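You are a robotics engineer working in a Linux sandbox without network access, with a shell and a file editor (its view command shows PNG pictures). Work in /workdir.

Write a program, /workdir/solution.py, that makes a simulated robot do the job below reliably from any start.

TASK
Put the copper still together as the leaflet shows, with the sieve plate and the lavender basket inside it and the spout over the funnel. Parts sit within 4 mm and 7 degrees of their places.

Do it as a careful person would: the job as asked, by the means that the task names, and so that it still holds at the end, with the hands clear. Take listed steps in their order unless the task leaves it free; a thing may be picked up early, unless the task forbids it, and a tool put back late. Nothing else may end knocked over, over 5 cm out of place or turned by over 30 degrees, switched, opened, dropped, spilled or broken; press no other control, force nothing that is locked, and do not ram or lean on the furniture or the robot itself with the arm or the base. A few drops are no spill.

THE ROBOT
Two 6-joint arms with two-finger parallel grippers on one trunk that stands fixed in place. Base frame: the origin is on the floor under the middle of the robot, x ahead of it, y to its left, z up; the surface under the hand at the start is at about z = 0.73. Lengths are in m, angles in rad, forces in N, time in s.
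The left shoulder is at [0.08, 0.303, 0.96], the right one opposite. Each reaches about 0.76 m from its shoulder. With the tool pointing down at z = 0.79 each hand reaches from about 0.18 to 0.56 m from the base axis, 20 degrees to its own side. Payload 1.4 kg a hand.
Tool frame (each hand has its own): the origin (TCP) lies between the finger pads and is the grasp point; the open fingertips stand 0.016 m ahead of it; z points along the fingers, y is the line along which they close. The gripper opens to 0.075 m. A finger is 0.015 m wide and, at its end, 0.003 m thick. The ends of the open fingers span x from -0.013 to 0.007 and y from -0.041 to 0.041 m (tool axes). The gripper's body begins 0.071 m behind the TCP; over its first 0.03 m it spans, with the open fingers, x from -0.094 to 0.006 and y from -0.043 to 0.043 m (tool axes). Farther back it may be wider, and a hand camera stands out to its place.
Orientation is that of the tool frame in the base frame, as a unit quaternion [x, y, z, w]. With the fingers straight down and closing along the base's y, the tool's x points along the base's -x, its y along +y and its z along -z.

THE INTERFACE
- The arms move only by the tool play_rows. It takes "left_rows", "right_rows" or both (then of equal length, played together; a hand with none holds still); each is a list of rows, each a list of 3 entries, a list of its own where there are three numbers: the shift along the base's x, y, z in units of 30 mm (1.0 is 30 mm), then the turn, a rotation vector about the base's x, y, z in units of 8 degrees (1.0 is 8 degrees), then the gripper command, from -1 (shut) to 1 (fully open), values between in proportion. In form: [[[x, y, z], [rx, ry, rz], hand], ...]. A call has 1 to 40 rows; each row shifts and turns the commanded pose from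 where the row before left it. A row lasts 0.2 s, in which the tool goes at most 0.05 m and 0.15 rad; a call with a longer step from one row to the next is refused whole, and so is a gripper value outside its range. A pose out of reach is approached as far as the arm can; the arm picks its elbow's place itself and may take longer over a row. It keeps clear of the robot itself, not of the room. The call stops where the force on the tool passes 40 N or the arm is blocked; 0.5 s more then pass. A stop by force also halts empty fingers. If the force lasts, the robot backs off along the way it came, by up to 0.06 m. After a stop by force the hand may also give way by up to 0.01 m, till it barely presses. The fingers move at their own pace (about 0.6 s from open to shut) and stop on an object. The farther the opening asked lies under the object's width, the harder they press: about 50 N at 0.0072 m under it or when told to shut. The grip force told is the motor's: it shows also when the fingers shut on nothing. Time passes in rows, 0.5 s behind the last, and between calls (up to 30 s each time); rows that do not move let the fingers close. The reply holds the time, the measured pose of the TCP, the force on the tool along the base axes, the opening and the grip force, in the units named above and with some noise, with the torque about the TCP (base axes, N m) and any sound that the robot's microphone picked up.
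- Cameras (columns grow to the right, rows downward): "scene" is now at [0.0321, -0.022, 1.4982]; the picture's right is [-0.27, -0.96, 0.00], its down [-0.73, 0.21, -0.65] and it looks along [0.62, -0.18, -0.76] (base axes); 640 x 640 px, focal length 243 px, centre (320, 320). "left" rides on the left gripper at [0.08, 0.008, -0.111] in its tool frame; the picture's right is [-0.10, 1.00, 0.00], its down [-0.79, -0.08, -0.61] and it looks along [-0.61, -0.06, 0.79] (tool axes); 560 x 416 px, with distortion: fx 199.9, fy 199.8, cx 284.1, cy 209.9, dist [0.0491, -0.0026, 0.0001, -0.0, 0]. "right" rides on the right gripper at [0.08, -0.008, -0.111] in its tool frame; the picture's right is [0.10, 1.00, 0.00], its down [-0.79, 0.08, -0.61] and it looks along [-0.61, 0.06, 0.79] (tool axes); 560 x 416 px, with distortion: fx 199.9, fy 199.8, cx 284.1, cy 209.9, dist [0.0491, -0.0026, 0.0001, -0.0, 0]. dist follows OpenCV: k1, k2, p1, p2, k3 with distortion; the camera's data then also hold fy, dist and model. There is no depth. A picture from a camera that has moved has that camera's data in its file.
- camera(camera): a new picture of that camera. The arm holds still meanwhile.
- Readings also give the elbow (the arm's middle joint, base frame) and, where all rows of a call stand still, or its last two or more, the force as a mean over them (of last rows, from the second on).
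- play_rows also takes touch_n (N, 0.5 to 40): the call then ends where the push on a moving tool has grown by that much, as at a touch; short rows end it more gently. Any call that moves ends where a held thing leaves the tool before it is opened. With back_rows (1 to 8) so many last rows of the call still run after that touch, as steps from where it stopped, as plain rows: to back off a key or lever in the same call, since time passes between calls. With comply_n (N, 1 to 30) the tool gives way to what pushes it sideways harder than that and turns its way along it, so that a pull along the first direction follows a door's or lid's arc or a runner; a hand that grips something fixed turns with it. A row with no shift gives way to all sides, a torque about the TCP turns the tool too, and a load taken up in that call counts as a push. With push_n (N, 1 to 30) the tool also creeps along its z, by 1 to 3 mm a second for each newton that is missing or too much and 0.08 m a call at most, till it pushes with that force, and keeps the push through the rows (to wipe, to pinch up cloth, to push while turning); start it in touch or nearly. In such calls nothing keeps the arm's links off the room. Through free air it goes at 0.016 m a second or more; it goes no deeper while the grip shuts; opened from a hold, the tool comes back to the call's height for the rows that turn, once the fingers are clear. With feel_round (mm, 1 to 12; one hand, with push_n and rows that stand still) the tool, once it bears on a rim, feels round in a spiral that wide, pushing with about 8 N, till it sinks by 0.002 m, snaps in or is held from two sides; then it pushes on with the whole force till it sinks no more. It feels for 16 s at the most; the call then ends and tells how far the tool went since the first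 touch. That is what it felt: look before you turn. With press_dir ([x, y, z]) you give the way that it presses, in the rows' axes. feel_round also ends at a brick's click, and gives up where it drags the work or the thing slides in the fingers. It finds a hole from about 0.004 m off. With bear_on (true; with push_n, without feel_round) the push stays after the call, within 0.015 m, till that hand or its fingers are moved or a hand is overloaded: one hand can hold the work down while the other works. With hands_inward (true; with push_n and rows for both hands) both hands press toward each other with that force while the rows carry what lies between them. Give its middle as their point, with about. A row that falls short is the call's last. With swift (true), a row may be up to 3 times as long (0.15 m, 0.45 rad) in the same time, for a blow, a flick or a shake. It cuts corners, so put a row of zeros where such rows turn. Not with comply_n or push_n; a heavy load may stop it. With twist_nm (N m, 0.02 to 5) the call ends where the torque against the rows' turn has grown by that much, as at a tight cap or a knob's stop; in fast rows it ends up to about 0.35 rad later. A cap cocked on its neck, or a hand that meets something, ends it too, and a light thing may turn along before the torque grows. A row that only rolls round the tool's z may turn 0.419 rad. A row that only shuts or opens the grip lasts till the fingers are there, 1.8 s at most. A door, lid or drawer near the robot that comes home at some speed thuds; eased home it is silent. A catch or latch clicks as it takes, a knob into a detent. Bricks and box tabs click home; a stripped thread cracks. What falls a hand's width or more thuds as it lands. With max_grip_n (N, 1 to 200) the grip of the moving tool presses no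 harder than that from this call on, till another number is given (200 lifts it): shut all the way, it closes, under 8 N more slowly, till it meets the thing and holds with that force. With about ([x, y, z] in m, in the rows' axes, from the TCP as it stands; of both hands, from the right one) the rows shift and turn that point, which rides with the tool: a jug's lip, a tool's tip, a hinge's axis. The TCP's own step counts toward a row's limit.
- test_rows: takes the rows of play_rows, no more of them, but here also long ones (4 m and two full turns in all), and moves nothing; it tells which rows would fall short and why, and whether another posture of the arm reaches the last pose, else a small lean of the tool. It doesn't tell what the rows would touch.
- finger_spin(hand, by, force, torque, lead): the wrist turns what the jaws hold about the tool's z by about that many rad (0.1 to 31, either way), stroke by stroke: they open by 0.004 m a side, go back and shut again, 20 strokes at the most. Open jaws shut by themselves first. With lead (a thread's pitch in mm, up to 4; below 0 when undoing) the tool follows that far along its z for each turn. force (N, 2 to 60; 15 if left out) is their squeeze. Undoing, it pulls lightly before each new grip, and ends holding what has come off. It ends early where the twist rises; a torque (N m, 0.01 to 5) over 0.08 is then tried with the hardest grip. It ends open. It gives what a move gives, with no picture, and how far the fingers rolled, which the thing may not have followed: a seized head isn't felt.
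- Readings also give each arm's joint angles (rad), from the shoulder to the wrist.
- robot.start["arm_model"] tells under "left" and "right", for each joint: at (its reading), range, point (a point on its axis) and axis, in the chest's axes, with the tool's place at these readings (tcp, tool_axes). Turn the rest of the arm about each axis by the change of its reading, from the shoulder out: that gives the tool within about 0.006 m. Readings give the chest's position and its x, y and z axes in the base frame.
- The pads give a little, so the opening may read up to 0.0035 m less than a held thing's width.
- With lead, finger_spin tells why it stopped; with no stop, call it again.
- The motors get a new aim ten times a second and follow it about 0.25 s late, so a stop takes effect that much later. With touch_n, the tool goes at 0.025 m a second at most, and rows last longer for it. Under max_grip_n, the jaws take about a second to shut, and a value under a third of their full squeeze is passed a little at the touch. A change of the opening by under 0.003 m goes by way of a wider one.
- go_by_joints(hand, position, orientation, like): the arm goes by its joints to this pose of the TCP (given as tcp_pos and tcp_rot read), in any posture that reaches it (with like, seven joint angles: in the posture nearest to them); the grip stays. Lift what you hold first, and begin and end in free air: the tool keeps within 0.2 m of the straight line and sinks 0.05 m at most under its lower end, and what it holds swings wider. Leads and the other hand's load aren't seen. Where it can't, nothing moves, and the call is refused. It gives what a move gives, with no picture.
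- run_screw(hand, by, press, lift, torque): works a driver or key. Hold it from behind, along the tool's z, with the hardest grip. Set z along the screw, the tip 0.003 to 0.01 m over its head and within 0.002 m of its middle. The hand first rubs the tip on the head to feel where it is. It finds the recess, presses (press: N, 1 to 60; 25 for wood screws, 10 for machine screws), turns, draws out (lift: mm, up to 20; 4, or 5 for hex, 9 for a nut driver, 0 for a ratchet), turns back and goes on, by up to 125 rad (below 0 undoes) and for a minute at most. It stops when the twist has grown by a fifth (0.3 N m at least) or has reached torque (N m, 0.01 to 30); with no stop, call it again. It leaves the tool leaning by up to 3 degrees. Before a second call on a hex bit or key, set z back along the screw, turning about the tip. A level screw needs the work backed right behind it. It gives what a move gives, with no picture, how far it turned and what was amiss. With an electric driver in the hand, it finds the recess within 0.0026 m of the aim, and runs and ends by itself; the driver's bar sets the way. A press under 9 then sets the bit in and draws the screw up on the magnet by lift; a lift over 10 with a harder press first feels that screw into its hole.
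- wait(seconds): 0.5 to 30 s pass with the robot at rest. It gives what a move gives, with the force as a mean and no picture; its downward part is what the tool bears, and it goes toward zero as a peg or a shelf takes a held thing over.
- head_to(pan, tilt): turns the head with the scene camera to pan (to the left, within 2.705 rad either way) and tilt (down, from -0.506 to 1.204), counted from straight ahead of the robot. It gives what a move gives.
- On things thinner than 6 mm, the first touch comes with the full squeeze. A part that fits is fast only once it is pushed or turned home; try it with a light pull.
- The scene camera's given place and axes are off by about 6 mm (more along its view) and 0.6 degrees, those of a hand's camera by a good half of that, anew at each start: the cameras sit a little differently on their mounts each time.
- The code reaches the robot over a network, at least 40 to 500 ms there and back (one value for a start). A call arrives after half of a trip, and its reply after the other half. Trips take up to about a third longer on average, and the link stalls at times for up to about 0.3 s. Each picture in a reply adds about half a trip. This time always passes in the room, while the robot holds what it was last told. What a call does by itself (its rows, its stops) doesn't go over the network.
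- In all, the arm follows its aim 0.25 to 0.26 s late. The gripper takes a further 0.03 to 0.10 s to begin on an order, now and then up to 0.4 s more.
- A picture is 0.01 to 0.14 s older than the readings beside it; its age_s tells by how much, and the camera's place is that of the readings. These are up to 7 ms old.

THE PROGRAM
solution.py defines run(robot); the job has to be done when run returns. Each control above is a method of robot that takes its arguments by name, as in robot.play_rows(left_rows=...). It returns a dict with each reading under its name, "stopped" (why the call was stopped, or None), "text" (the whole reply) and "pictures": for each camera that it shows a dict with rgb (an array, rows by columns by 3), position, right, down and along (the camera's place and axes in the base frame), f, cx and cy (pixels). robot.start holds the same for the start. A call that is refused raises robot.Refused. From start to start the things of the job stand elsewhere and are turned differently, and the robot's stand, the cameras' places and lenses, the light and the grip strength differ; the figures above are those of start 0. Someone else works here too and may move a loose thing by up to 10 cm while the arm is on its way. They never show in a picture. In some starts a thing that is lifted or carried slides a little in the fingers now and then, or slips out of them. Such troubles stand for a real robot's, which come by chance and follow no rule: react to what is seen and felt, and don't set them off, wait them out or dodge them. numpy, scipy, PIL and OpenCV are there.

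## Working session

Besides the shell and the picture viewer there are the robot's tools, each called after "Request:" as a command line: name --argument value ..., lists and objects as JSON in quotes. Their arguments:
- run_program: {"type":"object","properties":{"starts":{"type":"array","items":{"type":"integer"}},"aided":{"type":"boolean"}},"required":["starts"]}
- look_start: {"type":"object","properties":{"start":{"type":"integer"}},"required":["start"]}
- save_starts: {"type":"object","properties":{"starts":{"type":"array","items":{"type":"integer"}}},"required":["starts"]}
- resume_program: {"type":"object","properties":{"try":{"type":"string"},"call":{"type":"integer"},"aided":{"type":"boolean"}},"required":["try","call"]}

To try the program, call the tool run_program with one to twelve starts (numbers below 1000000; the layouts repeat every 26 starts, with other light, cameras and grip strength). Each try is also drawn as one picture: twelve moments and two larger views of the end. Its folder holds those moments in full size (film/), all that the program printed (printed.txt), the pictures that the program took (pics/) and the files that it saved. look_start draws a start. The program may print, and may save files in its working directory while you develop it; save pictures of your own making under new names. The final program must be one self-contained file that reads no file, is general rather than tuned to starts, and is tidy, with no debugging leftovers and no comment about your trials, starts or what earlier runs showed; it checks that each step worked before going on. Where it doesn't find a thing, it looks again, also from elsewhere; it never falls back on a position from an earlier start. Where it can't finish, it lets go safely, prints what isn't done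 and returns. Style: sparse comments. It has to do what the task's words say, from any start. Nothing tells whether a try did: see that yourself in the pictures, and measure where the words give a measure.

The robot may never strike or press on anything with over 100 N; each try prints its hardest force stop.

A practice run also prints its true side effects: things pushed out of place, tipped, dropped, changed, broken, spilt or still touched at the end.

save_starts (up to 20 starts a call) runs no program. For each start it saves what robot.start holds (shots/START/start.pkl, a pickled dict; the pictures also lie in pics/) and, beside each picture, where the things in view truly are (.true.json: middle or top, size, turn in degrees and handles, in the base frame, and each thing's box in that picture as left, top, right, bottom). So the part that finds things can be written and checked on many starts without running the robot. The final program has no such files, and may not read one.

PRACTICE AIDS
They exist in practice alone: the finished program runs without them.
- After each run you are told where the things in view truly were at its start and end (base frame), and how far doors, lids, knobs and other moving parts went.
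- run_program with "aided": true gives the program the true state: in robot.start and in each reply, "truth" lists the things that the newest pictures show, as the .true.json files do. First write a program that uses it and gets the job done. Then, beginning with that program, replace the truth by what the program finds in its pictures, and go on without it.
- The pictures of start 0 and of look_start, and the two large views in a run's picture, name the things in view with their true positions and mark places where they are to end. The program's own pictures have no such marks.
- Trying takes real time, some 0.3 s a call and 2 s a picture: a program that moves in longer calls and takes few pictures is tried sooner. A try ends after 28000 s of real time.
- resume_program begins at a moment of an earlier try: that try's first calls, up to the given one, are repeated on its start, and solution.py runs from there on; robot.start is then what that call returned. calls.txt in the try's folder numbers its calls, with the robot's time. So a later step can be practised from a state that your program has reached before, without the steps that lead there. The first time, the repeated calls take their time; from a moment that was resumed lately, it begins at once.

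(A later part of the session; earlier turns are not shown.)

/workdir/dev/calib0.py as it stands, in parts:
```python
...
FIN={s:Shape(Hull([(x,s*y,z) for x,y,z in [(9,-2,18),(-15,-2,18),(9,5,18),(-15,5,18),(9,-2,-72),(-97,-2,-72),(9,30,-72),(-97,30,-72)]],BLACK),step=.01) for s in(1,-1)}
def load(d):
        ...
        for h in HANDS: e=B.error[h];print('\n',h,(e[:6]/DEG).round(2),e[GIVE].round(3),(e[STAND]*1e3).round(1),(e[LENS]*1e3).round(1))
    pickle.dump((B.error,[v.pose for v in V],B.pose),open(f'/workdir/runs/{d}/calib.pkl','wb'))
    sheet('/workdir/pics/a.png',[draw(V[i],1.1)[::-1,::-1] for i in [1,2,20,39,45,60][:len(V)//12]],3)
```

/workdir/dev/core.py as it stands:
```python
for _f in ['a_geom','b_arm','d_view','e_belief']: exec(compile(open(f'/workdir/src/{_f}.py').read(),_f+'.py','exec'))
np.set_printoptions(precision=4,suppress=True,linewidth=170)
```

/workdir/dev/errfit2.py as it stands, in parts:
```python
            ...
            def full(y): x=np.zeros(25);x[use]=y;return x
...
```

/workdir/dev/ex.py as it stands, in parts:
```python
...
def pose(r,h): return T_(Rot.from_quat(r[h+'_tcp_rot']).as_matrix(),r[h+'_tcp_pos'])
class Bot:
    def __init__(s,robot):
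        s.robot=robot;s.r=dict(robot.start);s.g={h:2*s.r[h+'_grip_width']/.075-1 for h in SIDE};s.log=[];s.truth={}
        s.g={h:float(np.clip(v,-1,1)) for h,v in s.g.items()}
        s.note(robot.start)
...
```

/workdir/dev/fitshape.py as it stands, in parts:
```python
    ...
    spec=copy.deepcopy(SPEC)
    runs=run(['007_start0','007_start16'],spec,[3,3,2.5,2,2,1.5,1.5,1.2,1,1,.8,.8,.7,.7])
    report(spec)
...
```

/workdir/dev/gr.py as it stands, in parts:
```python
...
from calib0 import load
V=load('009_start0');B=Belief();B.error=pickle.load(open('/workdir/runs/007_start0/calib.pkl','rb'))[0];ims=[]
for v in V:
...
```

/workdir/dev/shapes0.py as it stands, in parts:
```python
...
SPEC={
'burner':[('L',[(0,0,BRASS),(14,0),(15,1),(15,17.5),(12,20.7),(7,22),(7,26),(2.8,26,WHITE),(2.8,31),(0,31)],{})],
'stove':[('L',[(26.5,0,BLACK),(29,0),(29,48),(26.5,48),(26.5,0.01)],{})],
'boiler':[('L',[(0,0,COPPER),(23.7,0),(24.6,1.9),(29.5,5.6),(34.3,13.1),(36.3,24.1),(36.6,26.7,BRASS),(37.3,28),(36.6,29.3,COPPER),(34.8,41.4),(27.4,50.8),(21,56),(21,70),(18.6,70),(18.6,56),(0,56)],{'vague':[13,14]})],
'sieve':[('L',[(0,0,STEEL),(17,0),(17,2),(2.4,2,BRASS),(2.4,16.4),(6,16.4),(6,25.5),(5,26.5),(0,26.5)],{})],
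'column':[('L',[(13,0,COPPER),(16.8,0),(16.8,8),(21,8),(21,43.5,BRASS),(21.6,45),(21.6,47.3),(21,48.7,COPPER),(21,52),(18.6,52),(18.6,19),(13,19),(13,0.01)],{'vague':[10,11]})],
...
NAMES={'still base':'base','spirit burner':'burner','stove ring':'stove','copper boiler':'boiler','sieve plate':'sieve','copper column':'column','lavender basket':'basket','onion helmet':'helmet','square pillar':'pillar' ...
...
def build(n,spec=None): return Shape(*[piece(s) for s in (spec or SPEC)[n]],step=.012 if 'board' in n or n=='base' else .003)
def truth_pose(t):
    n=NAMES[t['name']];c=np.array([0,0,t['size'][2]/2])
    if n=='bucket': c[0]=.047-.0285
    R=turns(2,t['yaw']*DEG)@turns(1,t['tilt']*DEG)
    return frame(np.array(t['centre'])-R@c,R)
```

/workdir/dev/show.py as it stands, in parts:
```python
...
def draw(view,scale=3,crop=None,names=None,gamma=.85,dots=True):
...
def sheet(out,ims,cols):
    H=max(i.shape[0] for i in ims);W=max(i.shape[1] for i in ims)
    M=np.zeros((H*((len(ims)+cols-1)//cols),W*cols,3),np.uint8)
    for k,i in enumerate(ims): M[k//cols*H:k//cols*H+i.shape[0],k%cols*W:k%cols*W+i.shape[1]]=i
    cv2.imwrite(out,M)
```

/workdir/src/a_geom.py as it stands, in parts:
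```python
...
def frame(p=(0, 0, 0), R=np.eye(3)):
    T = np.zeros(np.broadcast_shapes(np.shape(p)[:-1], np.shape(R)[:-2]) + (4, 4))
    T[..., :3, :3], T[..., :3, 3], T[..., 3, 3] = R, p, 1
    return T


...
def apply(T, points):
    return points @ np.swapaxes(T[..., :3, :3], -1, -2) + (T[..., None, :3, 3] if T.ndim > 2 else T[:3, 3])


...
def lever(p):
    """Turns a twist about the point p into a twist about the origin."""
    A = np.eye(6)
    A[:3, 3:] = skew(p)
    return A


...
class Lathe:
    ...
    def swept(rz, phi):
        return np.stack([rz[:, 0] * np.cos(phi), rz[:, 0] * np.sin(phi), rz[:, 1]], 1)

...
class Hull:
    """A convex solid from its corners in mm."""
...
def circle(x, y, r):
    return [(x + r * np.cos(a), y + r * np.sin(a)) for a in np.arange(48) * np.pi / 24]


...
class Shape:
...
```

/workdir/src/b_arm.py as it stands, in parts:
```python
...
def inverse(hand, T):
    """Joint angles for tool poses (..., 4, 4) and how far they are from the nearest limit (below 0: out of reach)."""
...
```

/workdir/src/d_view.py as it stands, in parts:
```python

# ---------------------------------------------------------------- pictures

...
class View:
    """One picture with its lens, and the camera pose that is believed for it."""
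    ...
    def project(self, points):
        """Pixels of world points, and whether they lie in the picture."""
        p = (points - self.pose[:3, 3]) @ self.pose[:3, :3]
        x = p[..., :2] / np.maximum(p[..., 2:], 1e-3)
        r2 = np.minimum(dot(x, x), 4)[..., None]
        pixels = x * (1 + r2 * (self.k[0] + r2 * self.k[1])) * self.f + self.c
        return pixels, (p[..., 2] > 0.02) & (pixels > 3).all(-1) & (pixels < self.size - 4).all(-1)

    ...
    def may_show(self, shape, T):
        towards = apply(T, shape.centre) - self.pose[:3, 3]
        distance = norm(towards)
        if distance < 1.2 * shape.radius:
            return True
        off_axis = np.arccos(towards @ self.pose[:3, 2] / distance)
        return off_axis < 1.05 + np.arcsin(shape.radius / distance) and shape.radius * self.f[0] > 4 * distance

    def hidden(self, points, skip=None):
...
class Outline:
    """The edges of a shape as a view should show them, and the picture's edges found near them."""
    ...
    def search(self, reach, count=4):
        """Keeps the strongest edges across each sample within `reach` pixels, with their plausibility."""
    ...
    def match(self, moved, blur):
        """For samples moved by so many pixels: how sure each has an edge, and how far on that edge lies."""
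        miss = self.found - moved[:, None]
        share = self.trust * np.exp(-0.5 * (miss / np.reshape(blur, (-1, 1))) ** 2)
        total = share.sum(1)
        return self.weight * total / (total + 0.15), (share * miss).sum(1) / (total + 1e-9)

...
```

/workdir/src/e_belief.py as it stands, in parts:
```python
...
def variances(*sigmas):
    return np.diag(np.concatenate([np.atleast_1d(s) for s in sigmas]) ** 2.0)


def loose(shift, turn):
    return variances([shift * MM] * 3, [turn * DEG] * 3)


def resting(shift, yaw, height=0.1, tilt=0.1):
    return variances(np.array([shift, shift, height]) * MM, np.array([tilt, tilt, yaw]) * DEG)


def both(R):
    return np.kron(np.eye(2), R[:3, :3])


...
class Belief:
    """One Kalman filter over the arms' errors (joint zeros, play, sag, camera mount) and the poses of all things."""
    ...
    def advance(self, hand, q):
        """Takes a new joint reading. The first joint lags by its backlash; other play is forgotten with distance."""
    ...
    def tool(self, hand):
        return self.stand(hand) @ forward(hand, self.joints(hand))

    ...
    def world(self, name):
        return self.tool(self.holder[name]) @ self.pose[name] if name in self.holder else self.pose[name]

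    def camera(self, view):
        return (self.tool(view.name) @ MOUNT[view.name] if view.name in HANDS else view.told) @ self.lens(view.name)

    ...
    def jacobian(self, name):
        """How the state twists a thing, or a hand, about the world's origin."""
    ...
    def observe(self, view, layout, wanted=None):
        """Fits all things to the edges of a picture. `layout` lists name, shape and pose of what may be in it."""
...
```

View /workdir/pics/a.png

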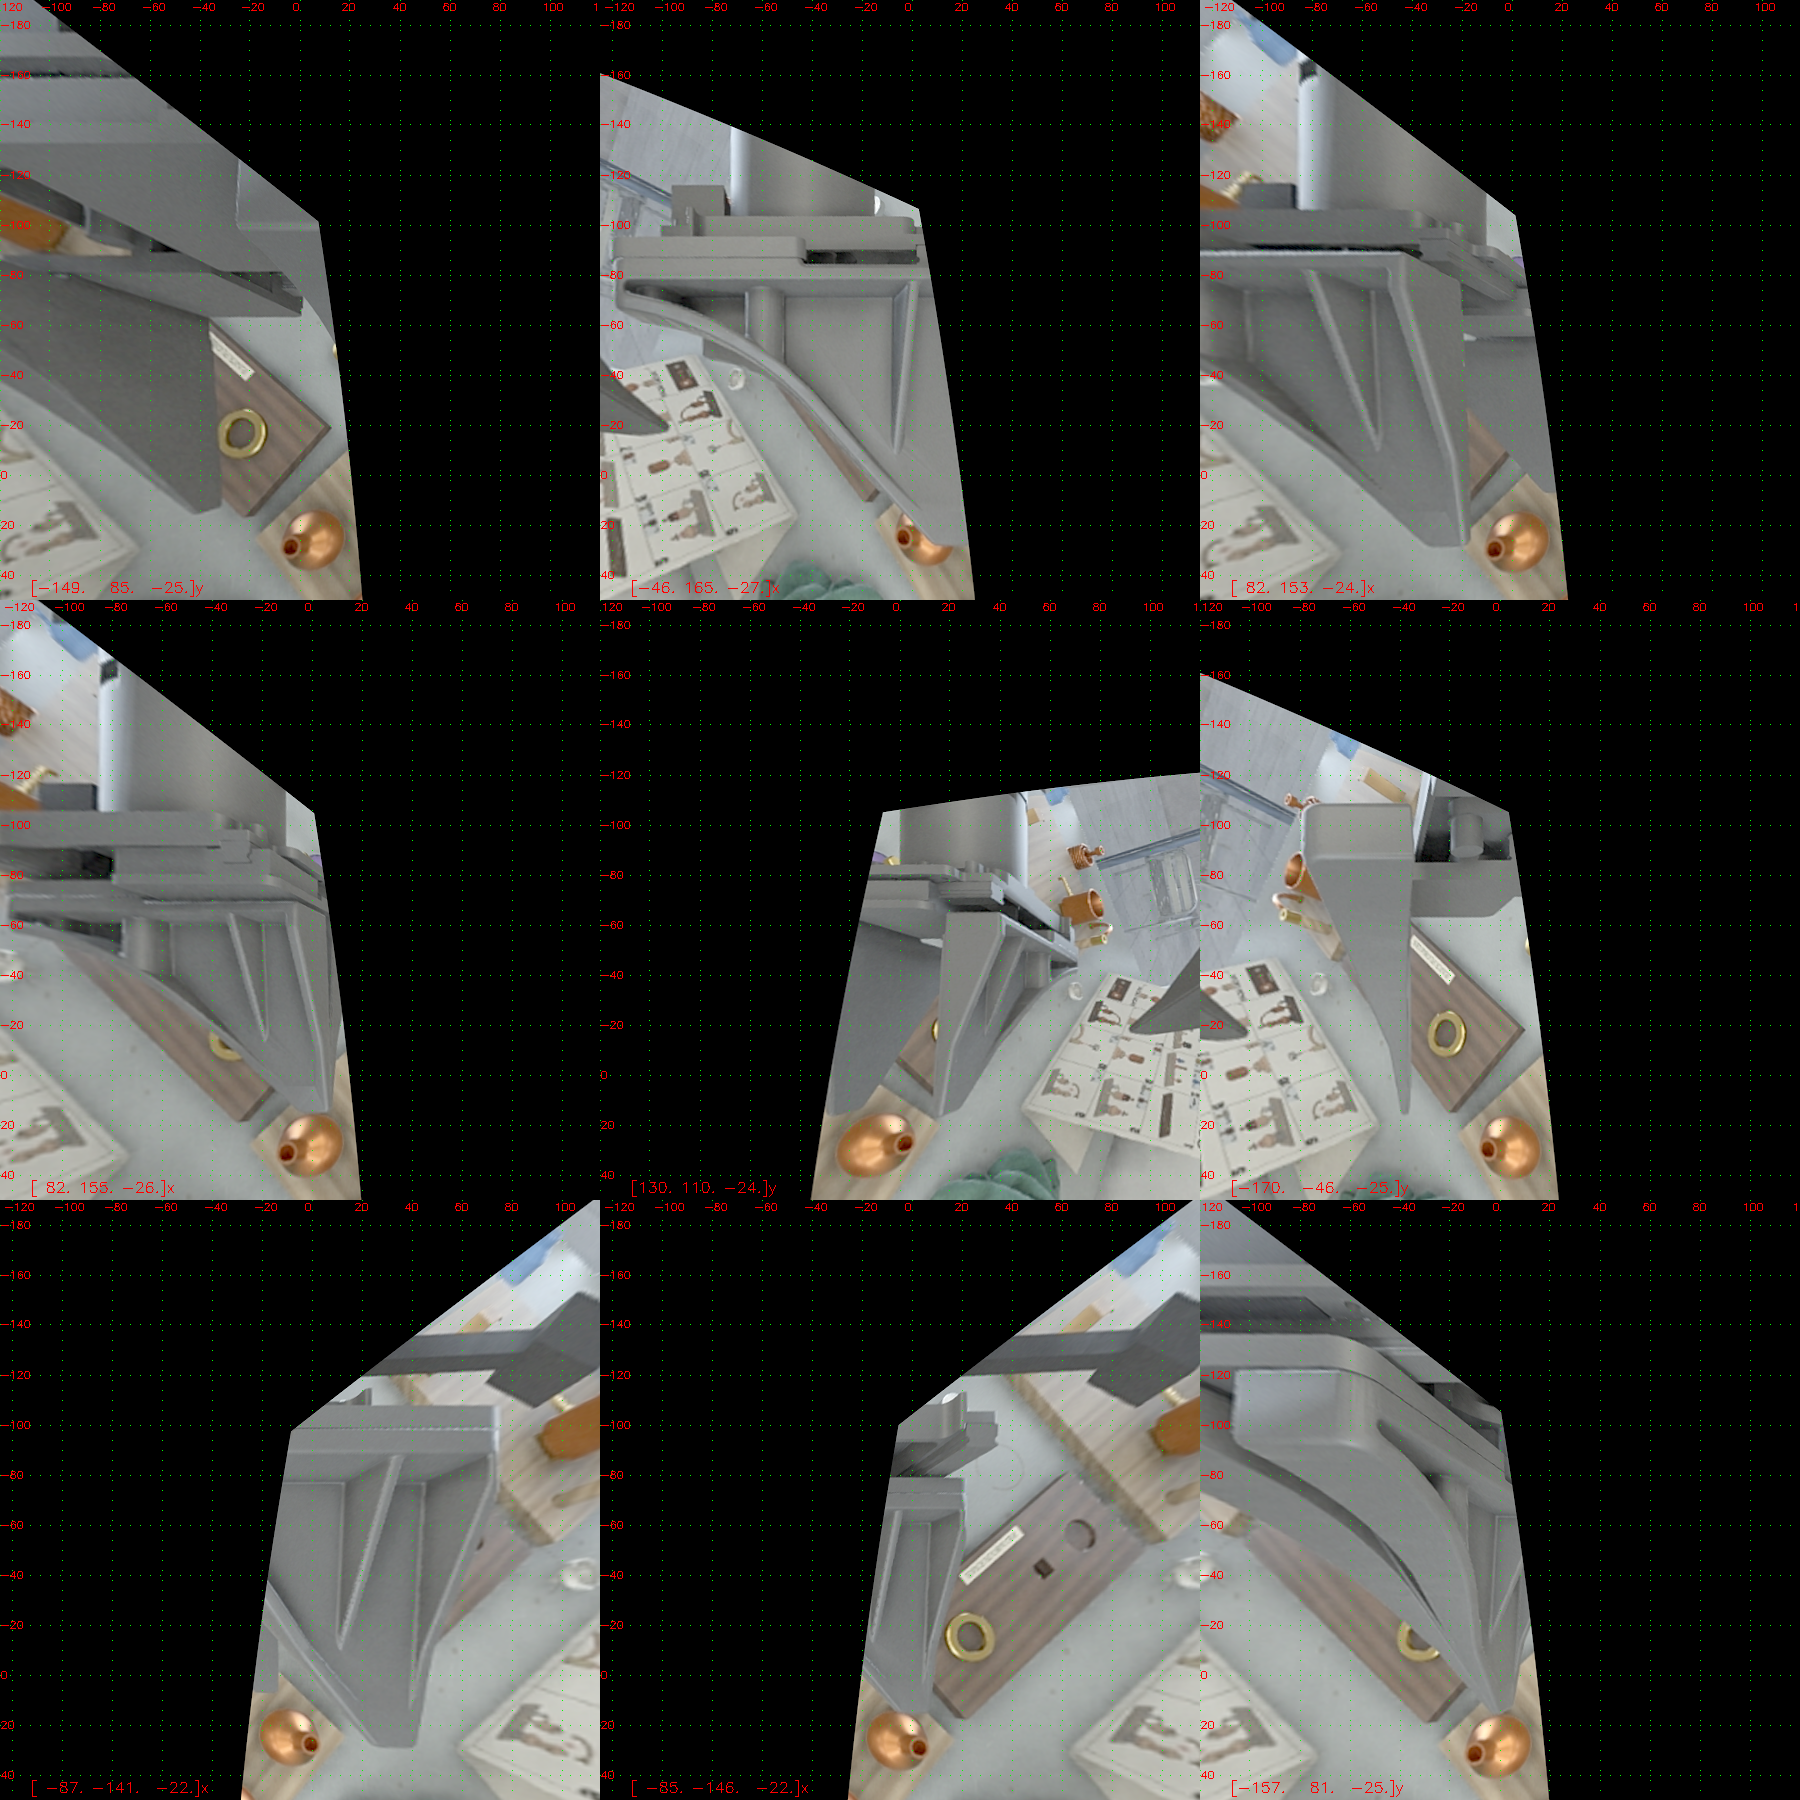

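```bash
cd /workdir/dev; cat > fitfinger.py <<'E'
import sys,pickle
from shapes0 import *
from show import *
from calib0 import load
P=np.array([(16,-4,6,0,2),(-8,-24,6,0,5),(-35,-50,6,0,14),(-52,-75,6,0,19),(-62,-94,6,0,22),(-70,-94,6,0,22)],float)
def finger(P,s):
    H=[Hull([(x,s*y,z) for z,x0,x1,y0,y1 in (a,b) for x in (x0,x1) for y in (y0,y1)],BLACK,-2) for a,b in zip(P,P[1:])]
    for h in H:
        z=h.corners[h.ends,2];k=(z[:,0]!=z[:,1])|(z[:,0]==P[0,0]*MM);h.ends,h.faces=h.ends[k],h.faces[k]
    return Shape(*H,step=.02)
BODY=Shape(box((-94,8),(-46,46),(-101,-69),BLACK),box((-60,-20),(-40,40),(-70,-60),BLACK),step=.02)
obs=[]
for s in range(30):
    st=pickle.load(open(f'/workdir/shots/{s}/start.pkl','rb'))
    for h in HANDS: obs.append((View(h,st['pictures'][h]),(s,h),MOUNT[h],st[h+'_grip_width']))
V=load('009_start0');B=Belief();B.error=pickle.load(open('/workdir/runs/007_start0/calib.pkl','rb'))[0]
for i,v in enumerate(V):
    for h in HANDS: B.advance(h,v.q[h])
    if v.tag=='grip': obs.append((v,('x',i),inv(B.tool('right'))@B.camera(v),v.width['right']))
    else: obs.append((v,(0,'right'),MOUNT['right'],v.width['right']))
for v in load('005_start0'):
    if v.name in HANDS: obs.append((v,(0,v.name),MOUNT[v.name],v.width[v.name]))
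keys=sorted({o[1] for o in obs},key=str);E={k:np.zeros(6) for k in keys};P0=P.copy();n=P.size
for blur in [5,5,4,3,3,2,2,1.5,1.5,1,1,1,.8,.8]:
    F={s:finger(P,s) for s in (1,-1)};N=n+6*len(keys);H=np.zeros((N,N));b=np.zeros(N);tot=np.zeros(3)
    for v,k,M,w in obs:
        v.pose=M@frame(E[k][:3],rot(E[k][3:]));v.blockers=[(str(s),F[s],frame((0,s*w/2,0))) for s in F]+[('b:',BODY,np.eye(4))]
        for s in F:
            o=Outline(v,F[s],frame((0,s*w/2,0)),str(s))
            if len(o)<5: continue
            o.search(int(2+3*blur));sure,miss=o.match(np.zeros(len(o)),blur);J=np.zeros((len(o),n+6));J[:,n:]=-o.jacobian@lever(v.pose[:3,3])@both(v.pose)
            for i,(r,g) in enumerate(zip(o.rows,o.jacobian[:,:3]*MM)):
                j=int(r[14]//100);e=int(r[14]%100);t=r[14]%1
                for c,u in zip(F[s].pieces[j].ends[e],(1-t,t)):
                    m=5*(j+c//4);J[i,m]+=u*g[2];J[i,m+1+c%4//2]+=u*g[0];J[i,m+3+c%2]+=u*g[1]*s
            idx=np.r_[:n,n+6*keys.index(k)+np.arange(6)];W=sure/.5**2/(1+sure.sum()/100)*(8 if k[0]=='x' else 1)
            H[np.ix_(idx,idx)]+=(J.T*W)@J;b[idx]+=(J.T*W)@miss;tot+=[sure.sum(),o.weight.sum(),(sure*miss**2).sum()]
    for i,k in enumerate(keys):
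        W=np.linalg.inv(loose(1.5,.3) if k[0]=='x' else variances(np.array([2,2,3])*MM,[.4*DEG]*3));s=slice(n+6*i,n+6*i+6);H[s,s]+=W;b[s]-=W@E[k]
    W=np.ones((6,5))*2;W[2:,0]=100;W=np.diag(W.ravel());H[:n,:n]+=W;b[:n]+=W@(P0-P).ravel()
    dx=np.linalg.solve(H,b);P=P+dx[:n].reshape(P.shape)
    for i,k in enumerate(keys): E[k]+=dx[n+6*i:n+6*i+6]
print(tot[0]/tot[1],np.sqrt(tot[2]/tot[0]));print(P.round(1))
A=np.array([E[k] for k in keys if k[0]!='x']);print(A.mean(0)*1e3,A.std(0)*1e3)
for k in [(0,'left'),(0,'right'),(16,'left'),(16,'right')]: print(k,(E[k]*1e3).round(1))
print(np.array([E[k] for k in keys if k[0]=='x']).mean(0)*1e3)
ims=[draw(obs[i][0],2,(130,150,430,370)) for i in (0,1,33,67,69,77)]+[draw(obs[i][0],1.07) for i in (62,64,70)]
sheet('/workdir/pics/a.png',ims,3)
E
export OMP_NUM_THREADS=1 OPENBLAS_NUM_THREADS=1; python3 fitfinger.py
```

```text
0.7451585202767986 0.4208205594264959
[[ 10.9  -4.1   4.4  -0.4   2.5]
 [-14.9 -26.7   4.9  -0.4   6.5]
 [-35.  -44.7   6.5   1.1  12.7]
 [-52.4 -68.6   6.8   2.2  19.7]
 [-60.9 -91.8   6.9   3.3  22.2]
 [-70.  -92.6   9.8   0.8  19.3]]
[-0.0827  3.1814 -1.3173 -2.6593  2.276   0.7449] [ 2.0247  1.9155  4.5613  8.5446 13.0638  6.1648]
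(0, 'left') [ 2.3  4.4 -5.7  3.7 -4.8  8.8]
(0, 'right') [ 3.3  6.9 -0.4  4.4 -5.1 -1.9]
(16, 'left') [ 0.2  1.7 -3.2 -1.2 -8.8  3.4]
(16, 'right') [-2.4  3.5 -2.5 -1.3 15.1 -8.2]
[-4.8111 -0.8059  0.3436 -1.3036 10.8278  5.1671]
```

View /workdir/pics/a.png

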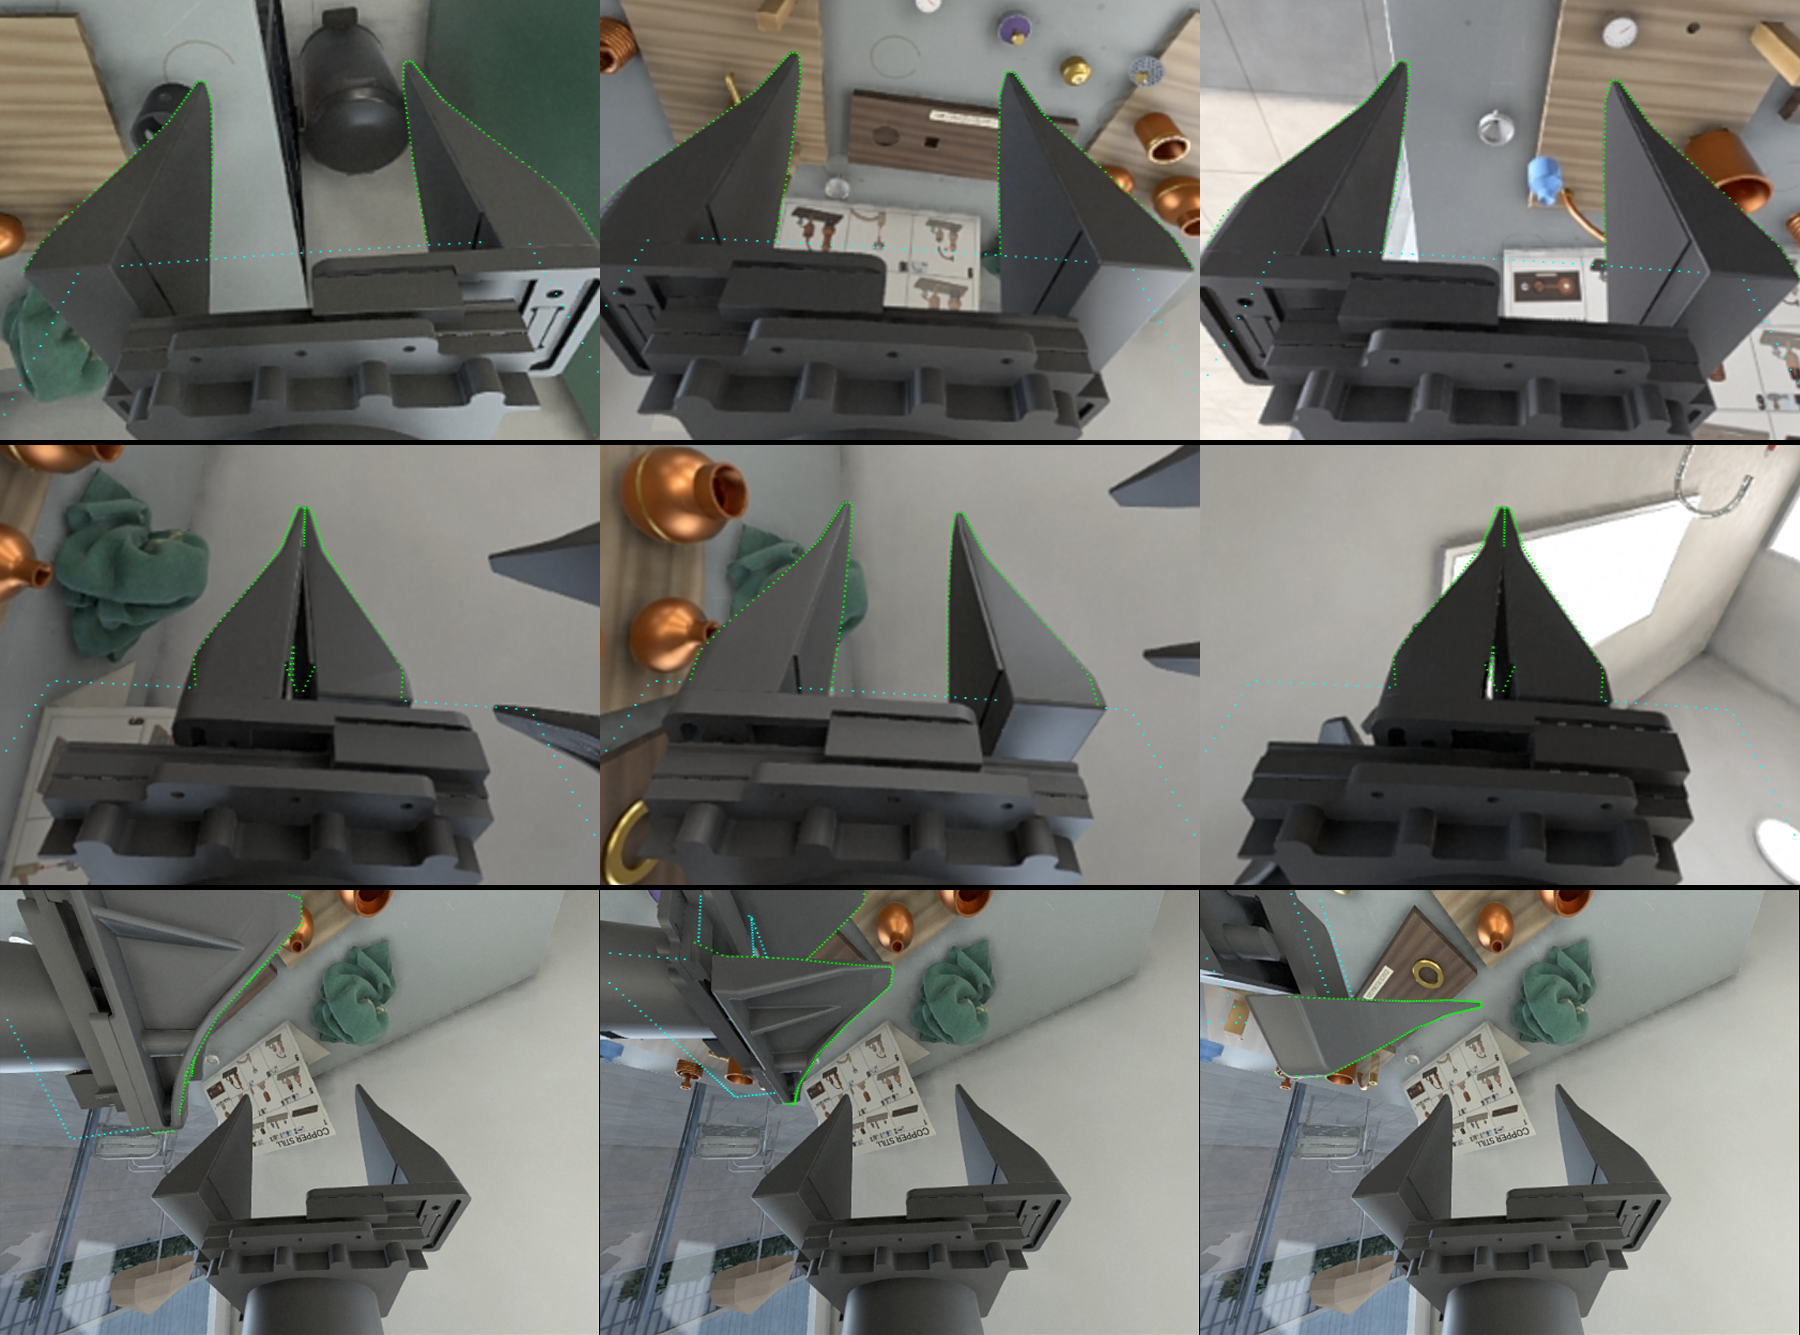

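```bash
cd /workdir/dev; sed -i 's/^P=np.array.*/P=np.array([(16,-2,6.5,-.3,2.5),(-10,-24,6.5,-.3,6.5),(-31,-43,7,1,12.7),(-48,-67,7,2.2,19.7),(-57,-91,7,3,22),(-66,-92,7,3,22)],float)/; s/W=np.ones((6,5))\*2;W\[2:,0\]=100;/W=np.ones((6,5))*.5;W[0,0]=300;W[5]=50;/' fitfinger.py; export OMP_NUM_THREADS=1 OPENBLAS_NUM_THREADS=1; python3 fitfinger.py &
cat > colours.py <<'E'
import sys,pickle,json
from shapes0 import *
from show import *
from calib0 import load,FIN
# samples of (material, rgb, table rgb) from the start pictures of all starts
S={n:build(n) for n in SPEC};out=[];BODY=Shape(box((-94,8),(-60,60),(-160,-62),BLACK),step=.02)
def normals(pc,rng,n):
    k=rng.choice(len(pc.length),n,p=(w:=pc.length*(pc.rz[:-1,0]+pc.rz[1:,0]))/w.sum());t=rng.random(n);ph=rng.random(n)*7
    return pc.swept(pc.rz[k]+pc.along[k]*(t*pc.length[k])[:,None],ph)+pc.at,pc.swept(pc.normal[k],ph),pc.colour[k]
def sample(v,tag):
    rng=np.random.default_rng(0);P=[];E=[]
    for n,s,T in v.blockers:
        if not v.may_show(s,T): continue
        E.append(Outline(v,s,T,n,1.).pixels)
        if n.endswith(':'): continue
        for pc in s.pieces:
            if isinstance(pc,Lathe): p,nr,c=normals(pc,rng,300);p=p+nr*3e-4
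            elif isinstance(pc,Hull): p=rng.uniform(pc.corners.min(0),pc.corners.max(0),(200,3));p[:,2]=pc.corners[:,2].max()+3e-4;c=np.full(200,pc.colour)
            else: continue
            if n=='base' and isinstance(pc,Hull): m=p[:,1]>-.037;p,c=p[m],c[m]
            P.append((n,apply(T,p),c))
    b=[T for n,s,T in v.blockers if n=='base'][0][:3,3];p=np.c_[rng.uniform((.28,b[1]-.3),(.56,b[1]+.3),(600,2)),np.full(600,.7303)];P.append(('table',p,np.full(600,GREY)))
    tree=cKDTree(np.vstack(E));R=[]
    for n,p,c in P:
        uv,ok=v.project(p);ok[ok]=~v.hidden(p[ok])&(tree.query(uv[ok])[0]>1.5);uv=np.rint(uv[ok]).astype(int);R.append((n,c[ok],v.rgb[uv[:,1],uv[:,0]]))
    if len(R[-1][1])>20: out.append((tag,v.name,np.median(R[-1][2],0),R))
def lay(B):
    def layout(v):
        o=[(n,S[n],B.world(n)) for n in B.pose]
        for h in HANDS:
            T=B.tool(h);o+=[(h+':',FIN[s],T@frame((0,s*v.width[h]/2,0))) for s in (1,-1)]+[(h+':',BODY,T)]
        return o
    return layout
for d in ['007_start0','007_start16']:
    V=load(d);err,poses,op=pickle.load(open(f'/workdir/runs/{d}/calib.pkl','rb'));B=Belief();B.error=err;B.pose=op
    for v,p in list(zip(V,poses))[1::3]:
        for h in HANDS: B.advance(h,v.q[h])
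        v.pose=p;v.blockers=lay(B)(v);sample(v,d)
for s in range(30):
    st=pickle.load(open(f'/workdir/shots/{s}/start.pkl','rb'));B=Belief();tr={}
    for c in ['scene','left','right']:
        for t in json.load(open(f'/workdir/shots/{s}/pics/000_{c}.true.json'))['things']:
            if t['name'] in NAMES and not t['tilt']: tr[NAMES[t['name']]]=t
    for n,t in tr.items(): B.put(n,truth_pose(t),resting(.5,.5))
    for h in HANDS: B.advance(h,inverse(h,View(h,st['pictures'][h]).told@inv(MOUNT[h]))[0])
    for h in HANDS:
        v=View(h,st['pictures'][h]);v.width={k:.075 for k in HANDS};seen=B.observe(v,lay(B))
        if sum(a*b for a,b in seen.values())>.55*sum(b for a,b in seen.values())>0: sample(v,s)
pickle.dump(out,open('colours.pkl','wb'));print(len(out))
E
python3 colours.py; wait; python3 - <<'E'
import pickle,numpy as np,cv2
out=pickle.load(open('/workdir/dev/colours.pkl','rb'))
print([(o[0],o[1][0],tuple(o[2].astype(int).tolist())) for o in out if not isinstance(o[0],str)][:30])
names='ANY COPPER BRASS BLUE PURPLE BLACK WHITE STEEL PINE WALNUT GREY'.split()
col=[(0,0,0),(0,80,255),(0,220,220),(255,100,0),(200,0,200),(0,0,0),(0,200,0),(200,200,0),(120,160,220),(30,50,110),(128,128,128)]
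im=np.full((800,1800,3),255,np.uint8);pts=[]
for tag,cam,w,R in out:
    for n,c,rgb in R:
        L=np.log((rgb+6.)/(w+6));pts.append(np.c_[L[:,0]-L[:,1],L[:,1]-L[:,2],L[:,1],c])
pts=np.vstack(pts);np.random.shuffle(pts);pts=np.vstack([pts[pts[:,3]==k][:2500] for k in range(11)]);np.random.shuffle(pts)
for a,b,l,c in pts:
    cv2.circle(im,(int(300+a*450),int(520-b*400)),1,col[int(c)],-1);cv2.circle(im,(int(1250+(a+b)*300),int(250-l*300)),1,col[int(c)],-1)
for k,n in enumerate(names): cv2.putText(im,n,(5,20+k*18),0,.5,col[k],2)
for x in np.arange(-.5,1.6,.5): cv2.putText(im,str(x),(int(300+x*450),795),0,.4,0);cv2.putText(im,str(x),(100,int(520-x*400)),0,.4,0);cv2.putText(im,str(x),(int(1250+x*300),795),0,.4,0);cv2.putText(im,str(-x),(1000,int(250+x*300)),0,.4,0)
cv2.imwrite('/workdir/pics/a.png',im)
E
```

```text
0.7399936534665422 0.4128929495743862
[[ 15.9  -5.    4.2  -0.3   2.6]
 [-10.9 -28.5   4.5  -0.2   6.9]
 [-29.2 -44.7   5.4   1.2  13.3]
 [-46.9 -68.1   5.6   2.7  20.5]
 [-54.  -90.9   5.7   2.6  22.6]
 [-65.9 -91.5   7.2   3.5  21.2]]
[-0.109   0.9652  2.8113  2.0321  2.392   0.5067] [ 2.2398  1.8509  4.6096  6.3717 13.3555  4.5191]
(0, 'left') [ 2.6  1.9 -1.6  6.5 -6.7  8.1]
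(0, 'right') [ 2.1  3.8  3.8  3.2  2.6 -2.8]
(16, 'left') [-0.  -0.7  1.   3.6 -7.5  1.4]
(16, 'right') [-3.   1.1  1.5  1.9 18.7 -7.5]
[-0.0215 -1.2991  3.1852  2.3748  9.3069  7.1787]
90
[(0, 'l', (125, 134, 133)), (0, 'r', (129, 133, 131)), (1, 'l', (148, 157, 160)), (1, 'r', (145, 157, 162)), (2, 'l', (107, 106, 95)), (2, 'r', (93, 96, 93)), (3, 'l', (143, 147, 144)), (3, 'r', (128, 127, 125)), (4, 'l', (110, 107, 96)), (4, 'r', (123, 129, 130)), (5, 'l', (152, 160, 165)), (5, 'r', (127, 126, 124)), (6, 'l', (142, 143, 142)), (6, 'r', (124, 118, 108)), (7, 'l', (176, 181, 175)), (7, 'r', (142, 152, 154)), (8, 'l', (198, 189, 180)), (8, 'r', (118, 124, 122)), (9, 'l', (161, 168, 175)), (9, 'r', (147, 150, 150)), (10, 'l', (109, 114, 118)), (10, 'r', (121, 111, 98)), (11, 'l', (142, 149, 156)), (11, 'r', (144, 145, 148)), (12, 'l', (155, 148, 135)), (12, 'r', (128, 134, 134)), (13, 'l', (144, 153, 157)), (13, 'r', (127, 128, 116)), (14, 'l', (122, 136, 145)), (14, 'r', (139, 141, 144))]
```

View /workdir/pics/a.png

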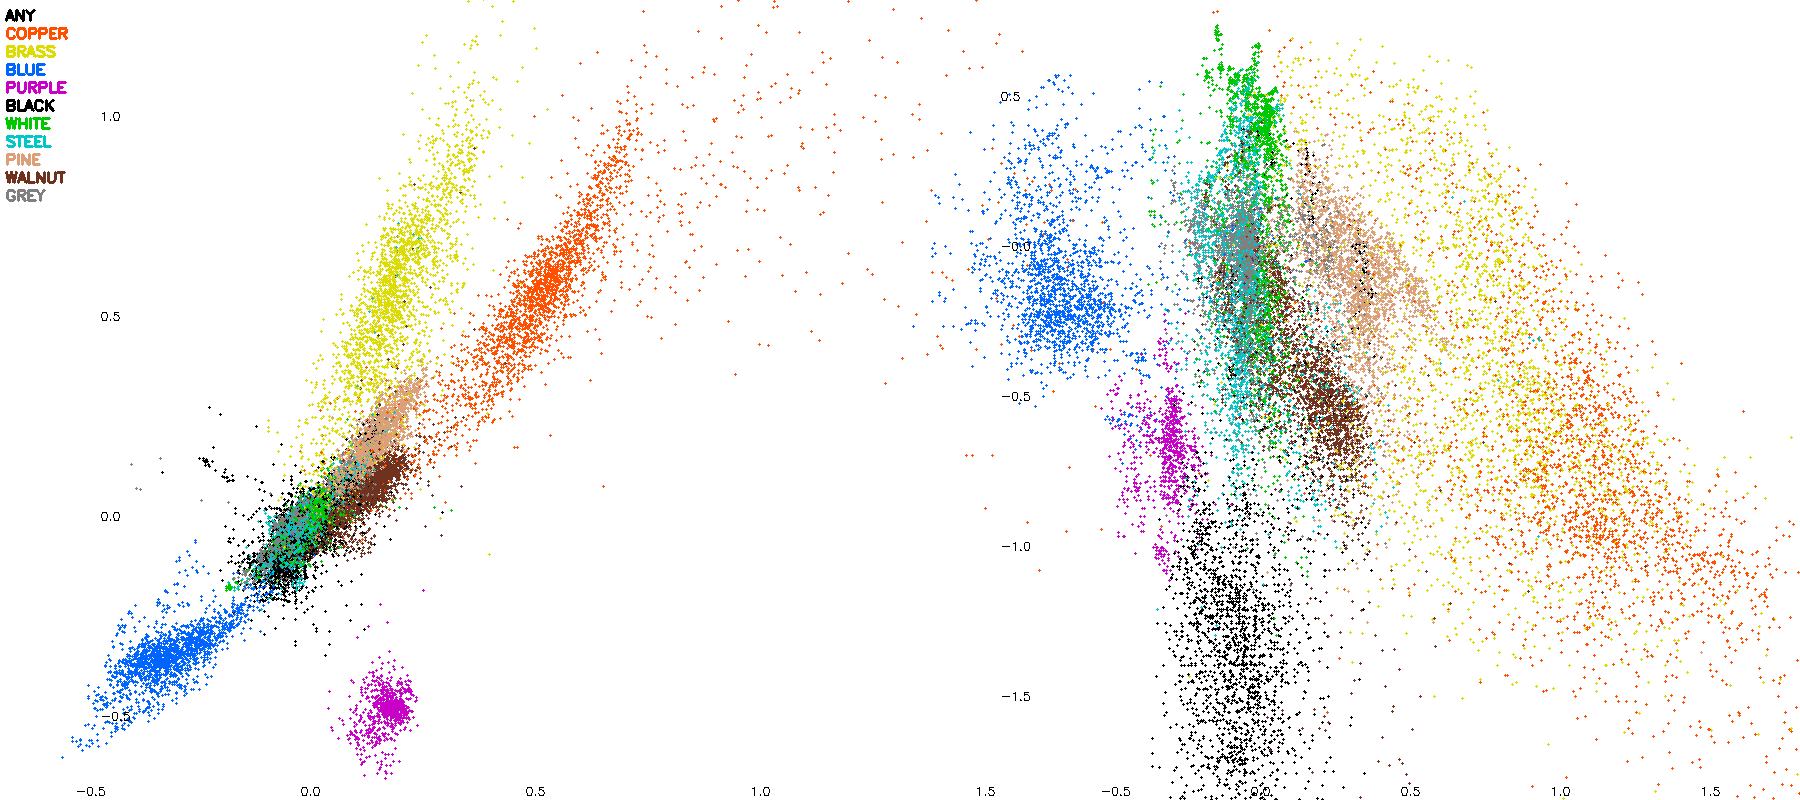

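```bash
cd /workdir/dev; python3 - <<'E'
import pickle,numpy as np
out=pickle.load(open('/workdir/dev/colours.pkl','rb'));pts=[]
for tag,cam,w,R in out:
    if w[0]>w[2]*1.18: continue
    for n,c,rgb in R:
        L=np.log((rgb+6.)/(w+6));pts.append(np.c_[L[:,0]-L[:,1],L[:,1]-L[:,2],L[:,1],c])
pts=np.vstack(pts);np.set_printoptions(precision=3,suppress=True,linewidth=200)
for k,n in enumerate('ANY COPPER BRASS BLUE PURPLE BLACK WHITE STEEL PINE WALNUT GREY'.split()):
    p=pts[pts[:,3]==k,:3]
    if len(p)<50: continue
    w=np.ones(len(p))
    for i in range(20):
        m=w@p/w.sum();C=((p-m).T*w)@(p-m)/len(p);w=7/(4+np.einsum('ni,ij,nj->n',p-m,np.linalg.inv(C),p-m))
    s=np.sqrt(np.diag(C));print(n,len(p),m,s,(C/s/s[:,None])[[0,0,1],[1,2,2]])
E
cat > room.py <<'E'
import sys,pickle
from shapes0 import *
from show import *
from calib0 import load
ims=[]
for d in ['007_start0','007_start16']:
    V=load(d);v=V[0];v.pose=pickle.load(open(f'/workdir/runs/{d}/calib.pkl','rb'))[1][0]
    xs=np.arange(1.1,-.1,-.002);ys=np.arange(.75,-1.1,-.002);G=np.stack(np.broadcast_arrays(xs[:,None],ys[None],.73),-1)
    im=cv2.remap(v.rgb[...,::-1],v.project(G)[0].astype(np.float32),None,cv2.INTER_CUBIC)
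    for x in np.arange(0,1.1,.1): r=int(round((1.1-x)/.002));im[r,::6]=(0,255,0);cv2.putText(im,'%.1f'%x,(0,r),0,.4,(0,0,255))
    for y in np.arange(-1,.75,.1): c=int(round((.75-y)/.002));im[::6,c]=(0,255,0);cv2.putText(im,'%.1f'%y,(c,10),0,.4,(0,0,255))
    ims.append(im);print(v.pose[:3,3])
sheet('/workdir/pics/a.png',ims,2)
E
python3 room.py; cd ..; python3 - <<'E'
import json
for s in range(26):
    T={}
    for c in ['scene','left','right']:
        for t in json.load(open(f'shots/{s}/pics/000_{c}.true.json'))['things']: T[t['name']]=t
    print(s,[(n[:8],T[n]['centre'],T[n].get('yaw')) for n in T if 'leaflet' in n or 'shirt' in n or 'pillar' in n])
print([T[n] for n in T if 'leaflet' in n])
E
```

```text
COPPER 11792 [ 0.543  0.571 -0.735] [0.136 0.182 0.4  ] [ 0.845 -0.718 -0.585]
BRASS 8771 [ 0.213  0.56  -0.337] [0.083 0.218 0.437] [ 0.834 -0.682 -0.492]
BLUE 2008 [-0.279 -0.33  -0.129] [0.072 0.057 0.179] [ 0.761 -0.337  0.002]
PURPLE 904 [ 0.199 -0.473 -0.675] [0.026 0.036 0.126] [ 0.266  0.087 -0.019]
BLACK 2758 [ 0.007 -0.04  -1.304] [0.052 0.071 0.401] [0.687 0.074 0.163]
WHITE 3236 [ 0.03  -0.     0.264] [0.026 0.034 0.302] [ 0.593  0.056 -0.408]
STEEL 3368 [ 0.005 -0.028 -0.079] [0.038 0.049 0.297] [ 0.774 -0.076 -0.277]
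PINE 13980 [ 0.159  0.186 -0.105] [0.046 0.07  0.195] [ 0.904 -0.472 -0.44 ]
WALNUT 8010 [ 0.127  0.054 -0.411] [0.06  0.06  0.222] [ 0.883 -0.795 -0.676]
GREY 15469 [-0.003 -0.007 -0.012] [0.038 0.045 0.125] [ 0.886 -0.116 -0.137]
[ 0.0186 -0.0112  1.4763]
[ 0.0333 -0.0155  1.4823]
0 [('square p', [0.37, -0.443, 0.773], -87.0)]
1 [('square p', [0.375, -0.556, 0.773], -92.0)]
2 [('square p', [0.33, -0.39, 0.773], -90.0)]
3 [('square p', [0.33, -0.19, 0.773], -90.0)]
4 [('square p', [0.381, -0.338, 0.773], -92.0)]
5 [('square p', [0.376, -0.44, 0.773], -90.0)]
6 [('square p', [0.28, -0.34, 0.773], -90.0)]
7 [('square p', [0.37, -0.37, 0.773], -89.0)]
8 [('square p', [0.38, -0.54, 0.773], -90.0)]
9 [('square p', [0.28, -0.24, 0.773], -90.0)]
10 [('square p', [0.33, -0.49, 0.773], -90.0)]
11 [('square p', [0.246, -0.192, 0.773], -92.0)]
12 [('square p', [0.33, -0.49, 0.773], -90.0)]
13 [('square p', [0.33, -0.19, 0.773], -90.0)]
14 [('square p', [0.25, -0.185, 0.773], -90.0)]
15 [('square p', [0.311, -0.26, 0.773], -87.0)]
16 [('square p', [0.33, -0.24, 0.773], -90.0)]
17 [('square p', [0.38, -0.24, 0.773], -90.0)]
18 [('square p', [0.38, -0.44, 0.773], -90.0)]
19 [('square p', [0.33, -0.39, 0.773], -90.0)]
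20 [('square p', [0.374, -0.437, 0.773], -91.0)]
21 [('square p', [0.33, -0.19, 0.773], -90.0)]
22 [('square p', [0.33, -0.19, 0.773], -90.0)]
23 [('square p', [0.23, -0.351, 0.773], -91.0)]
24 [('square p', [0.267, -0.211, 0.773], -83.0)]
25 [('square p', [0.33, -0.29, 0.773], -90.0)]
[]
```

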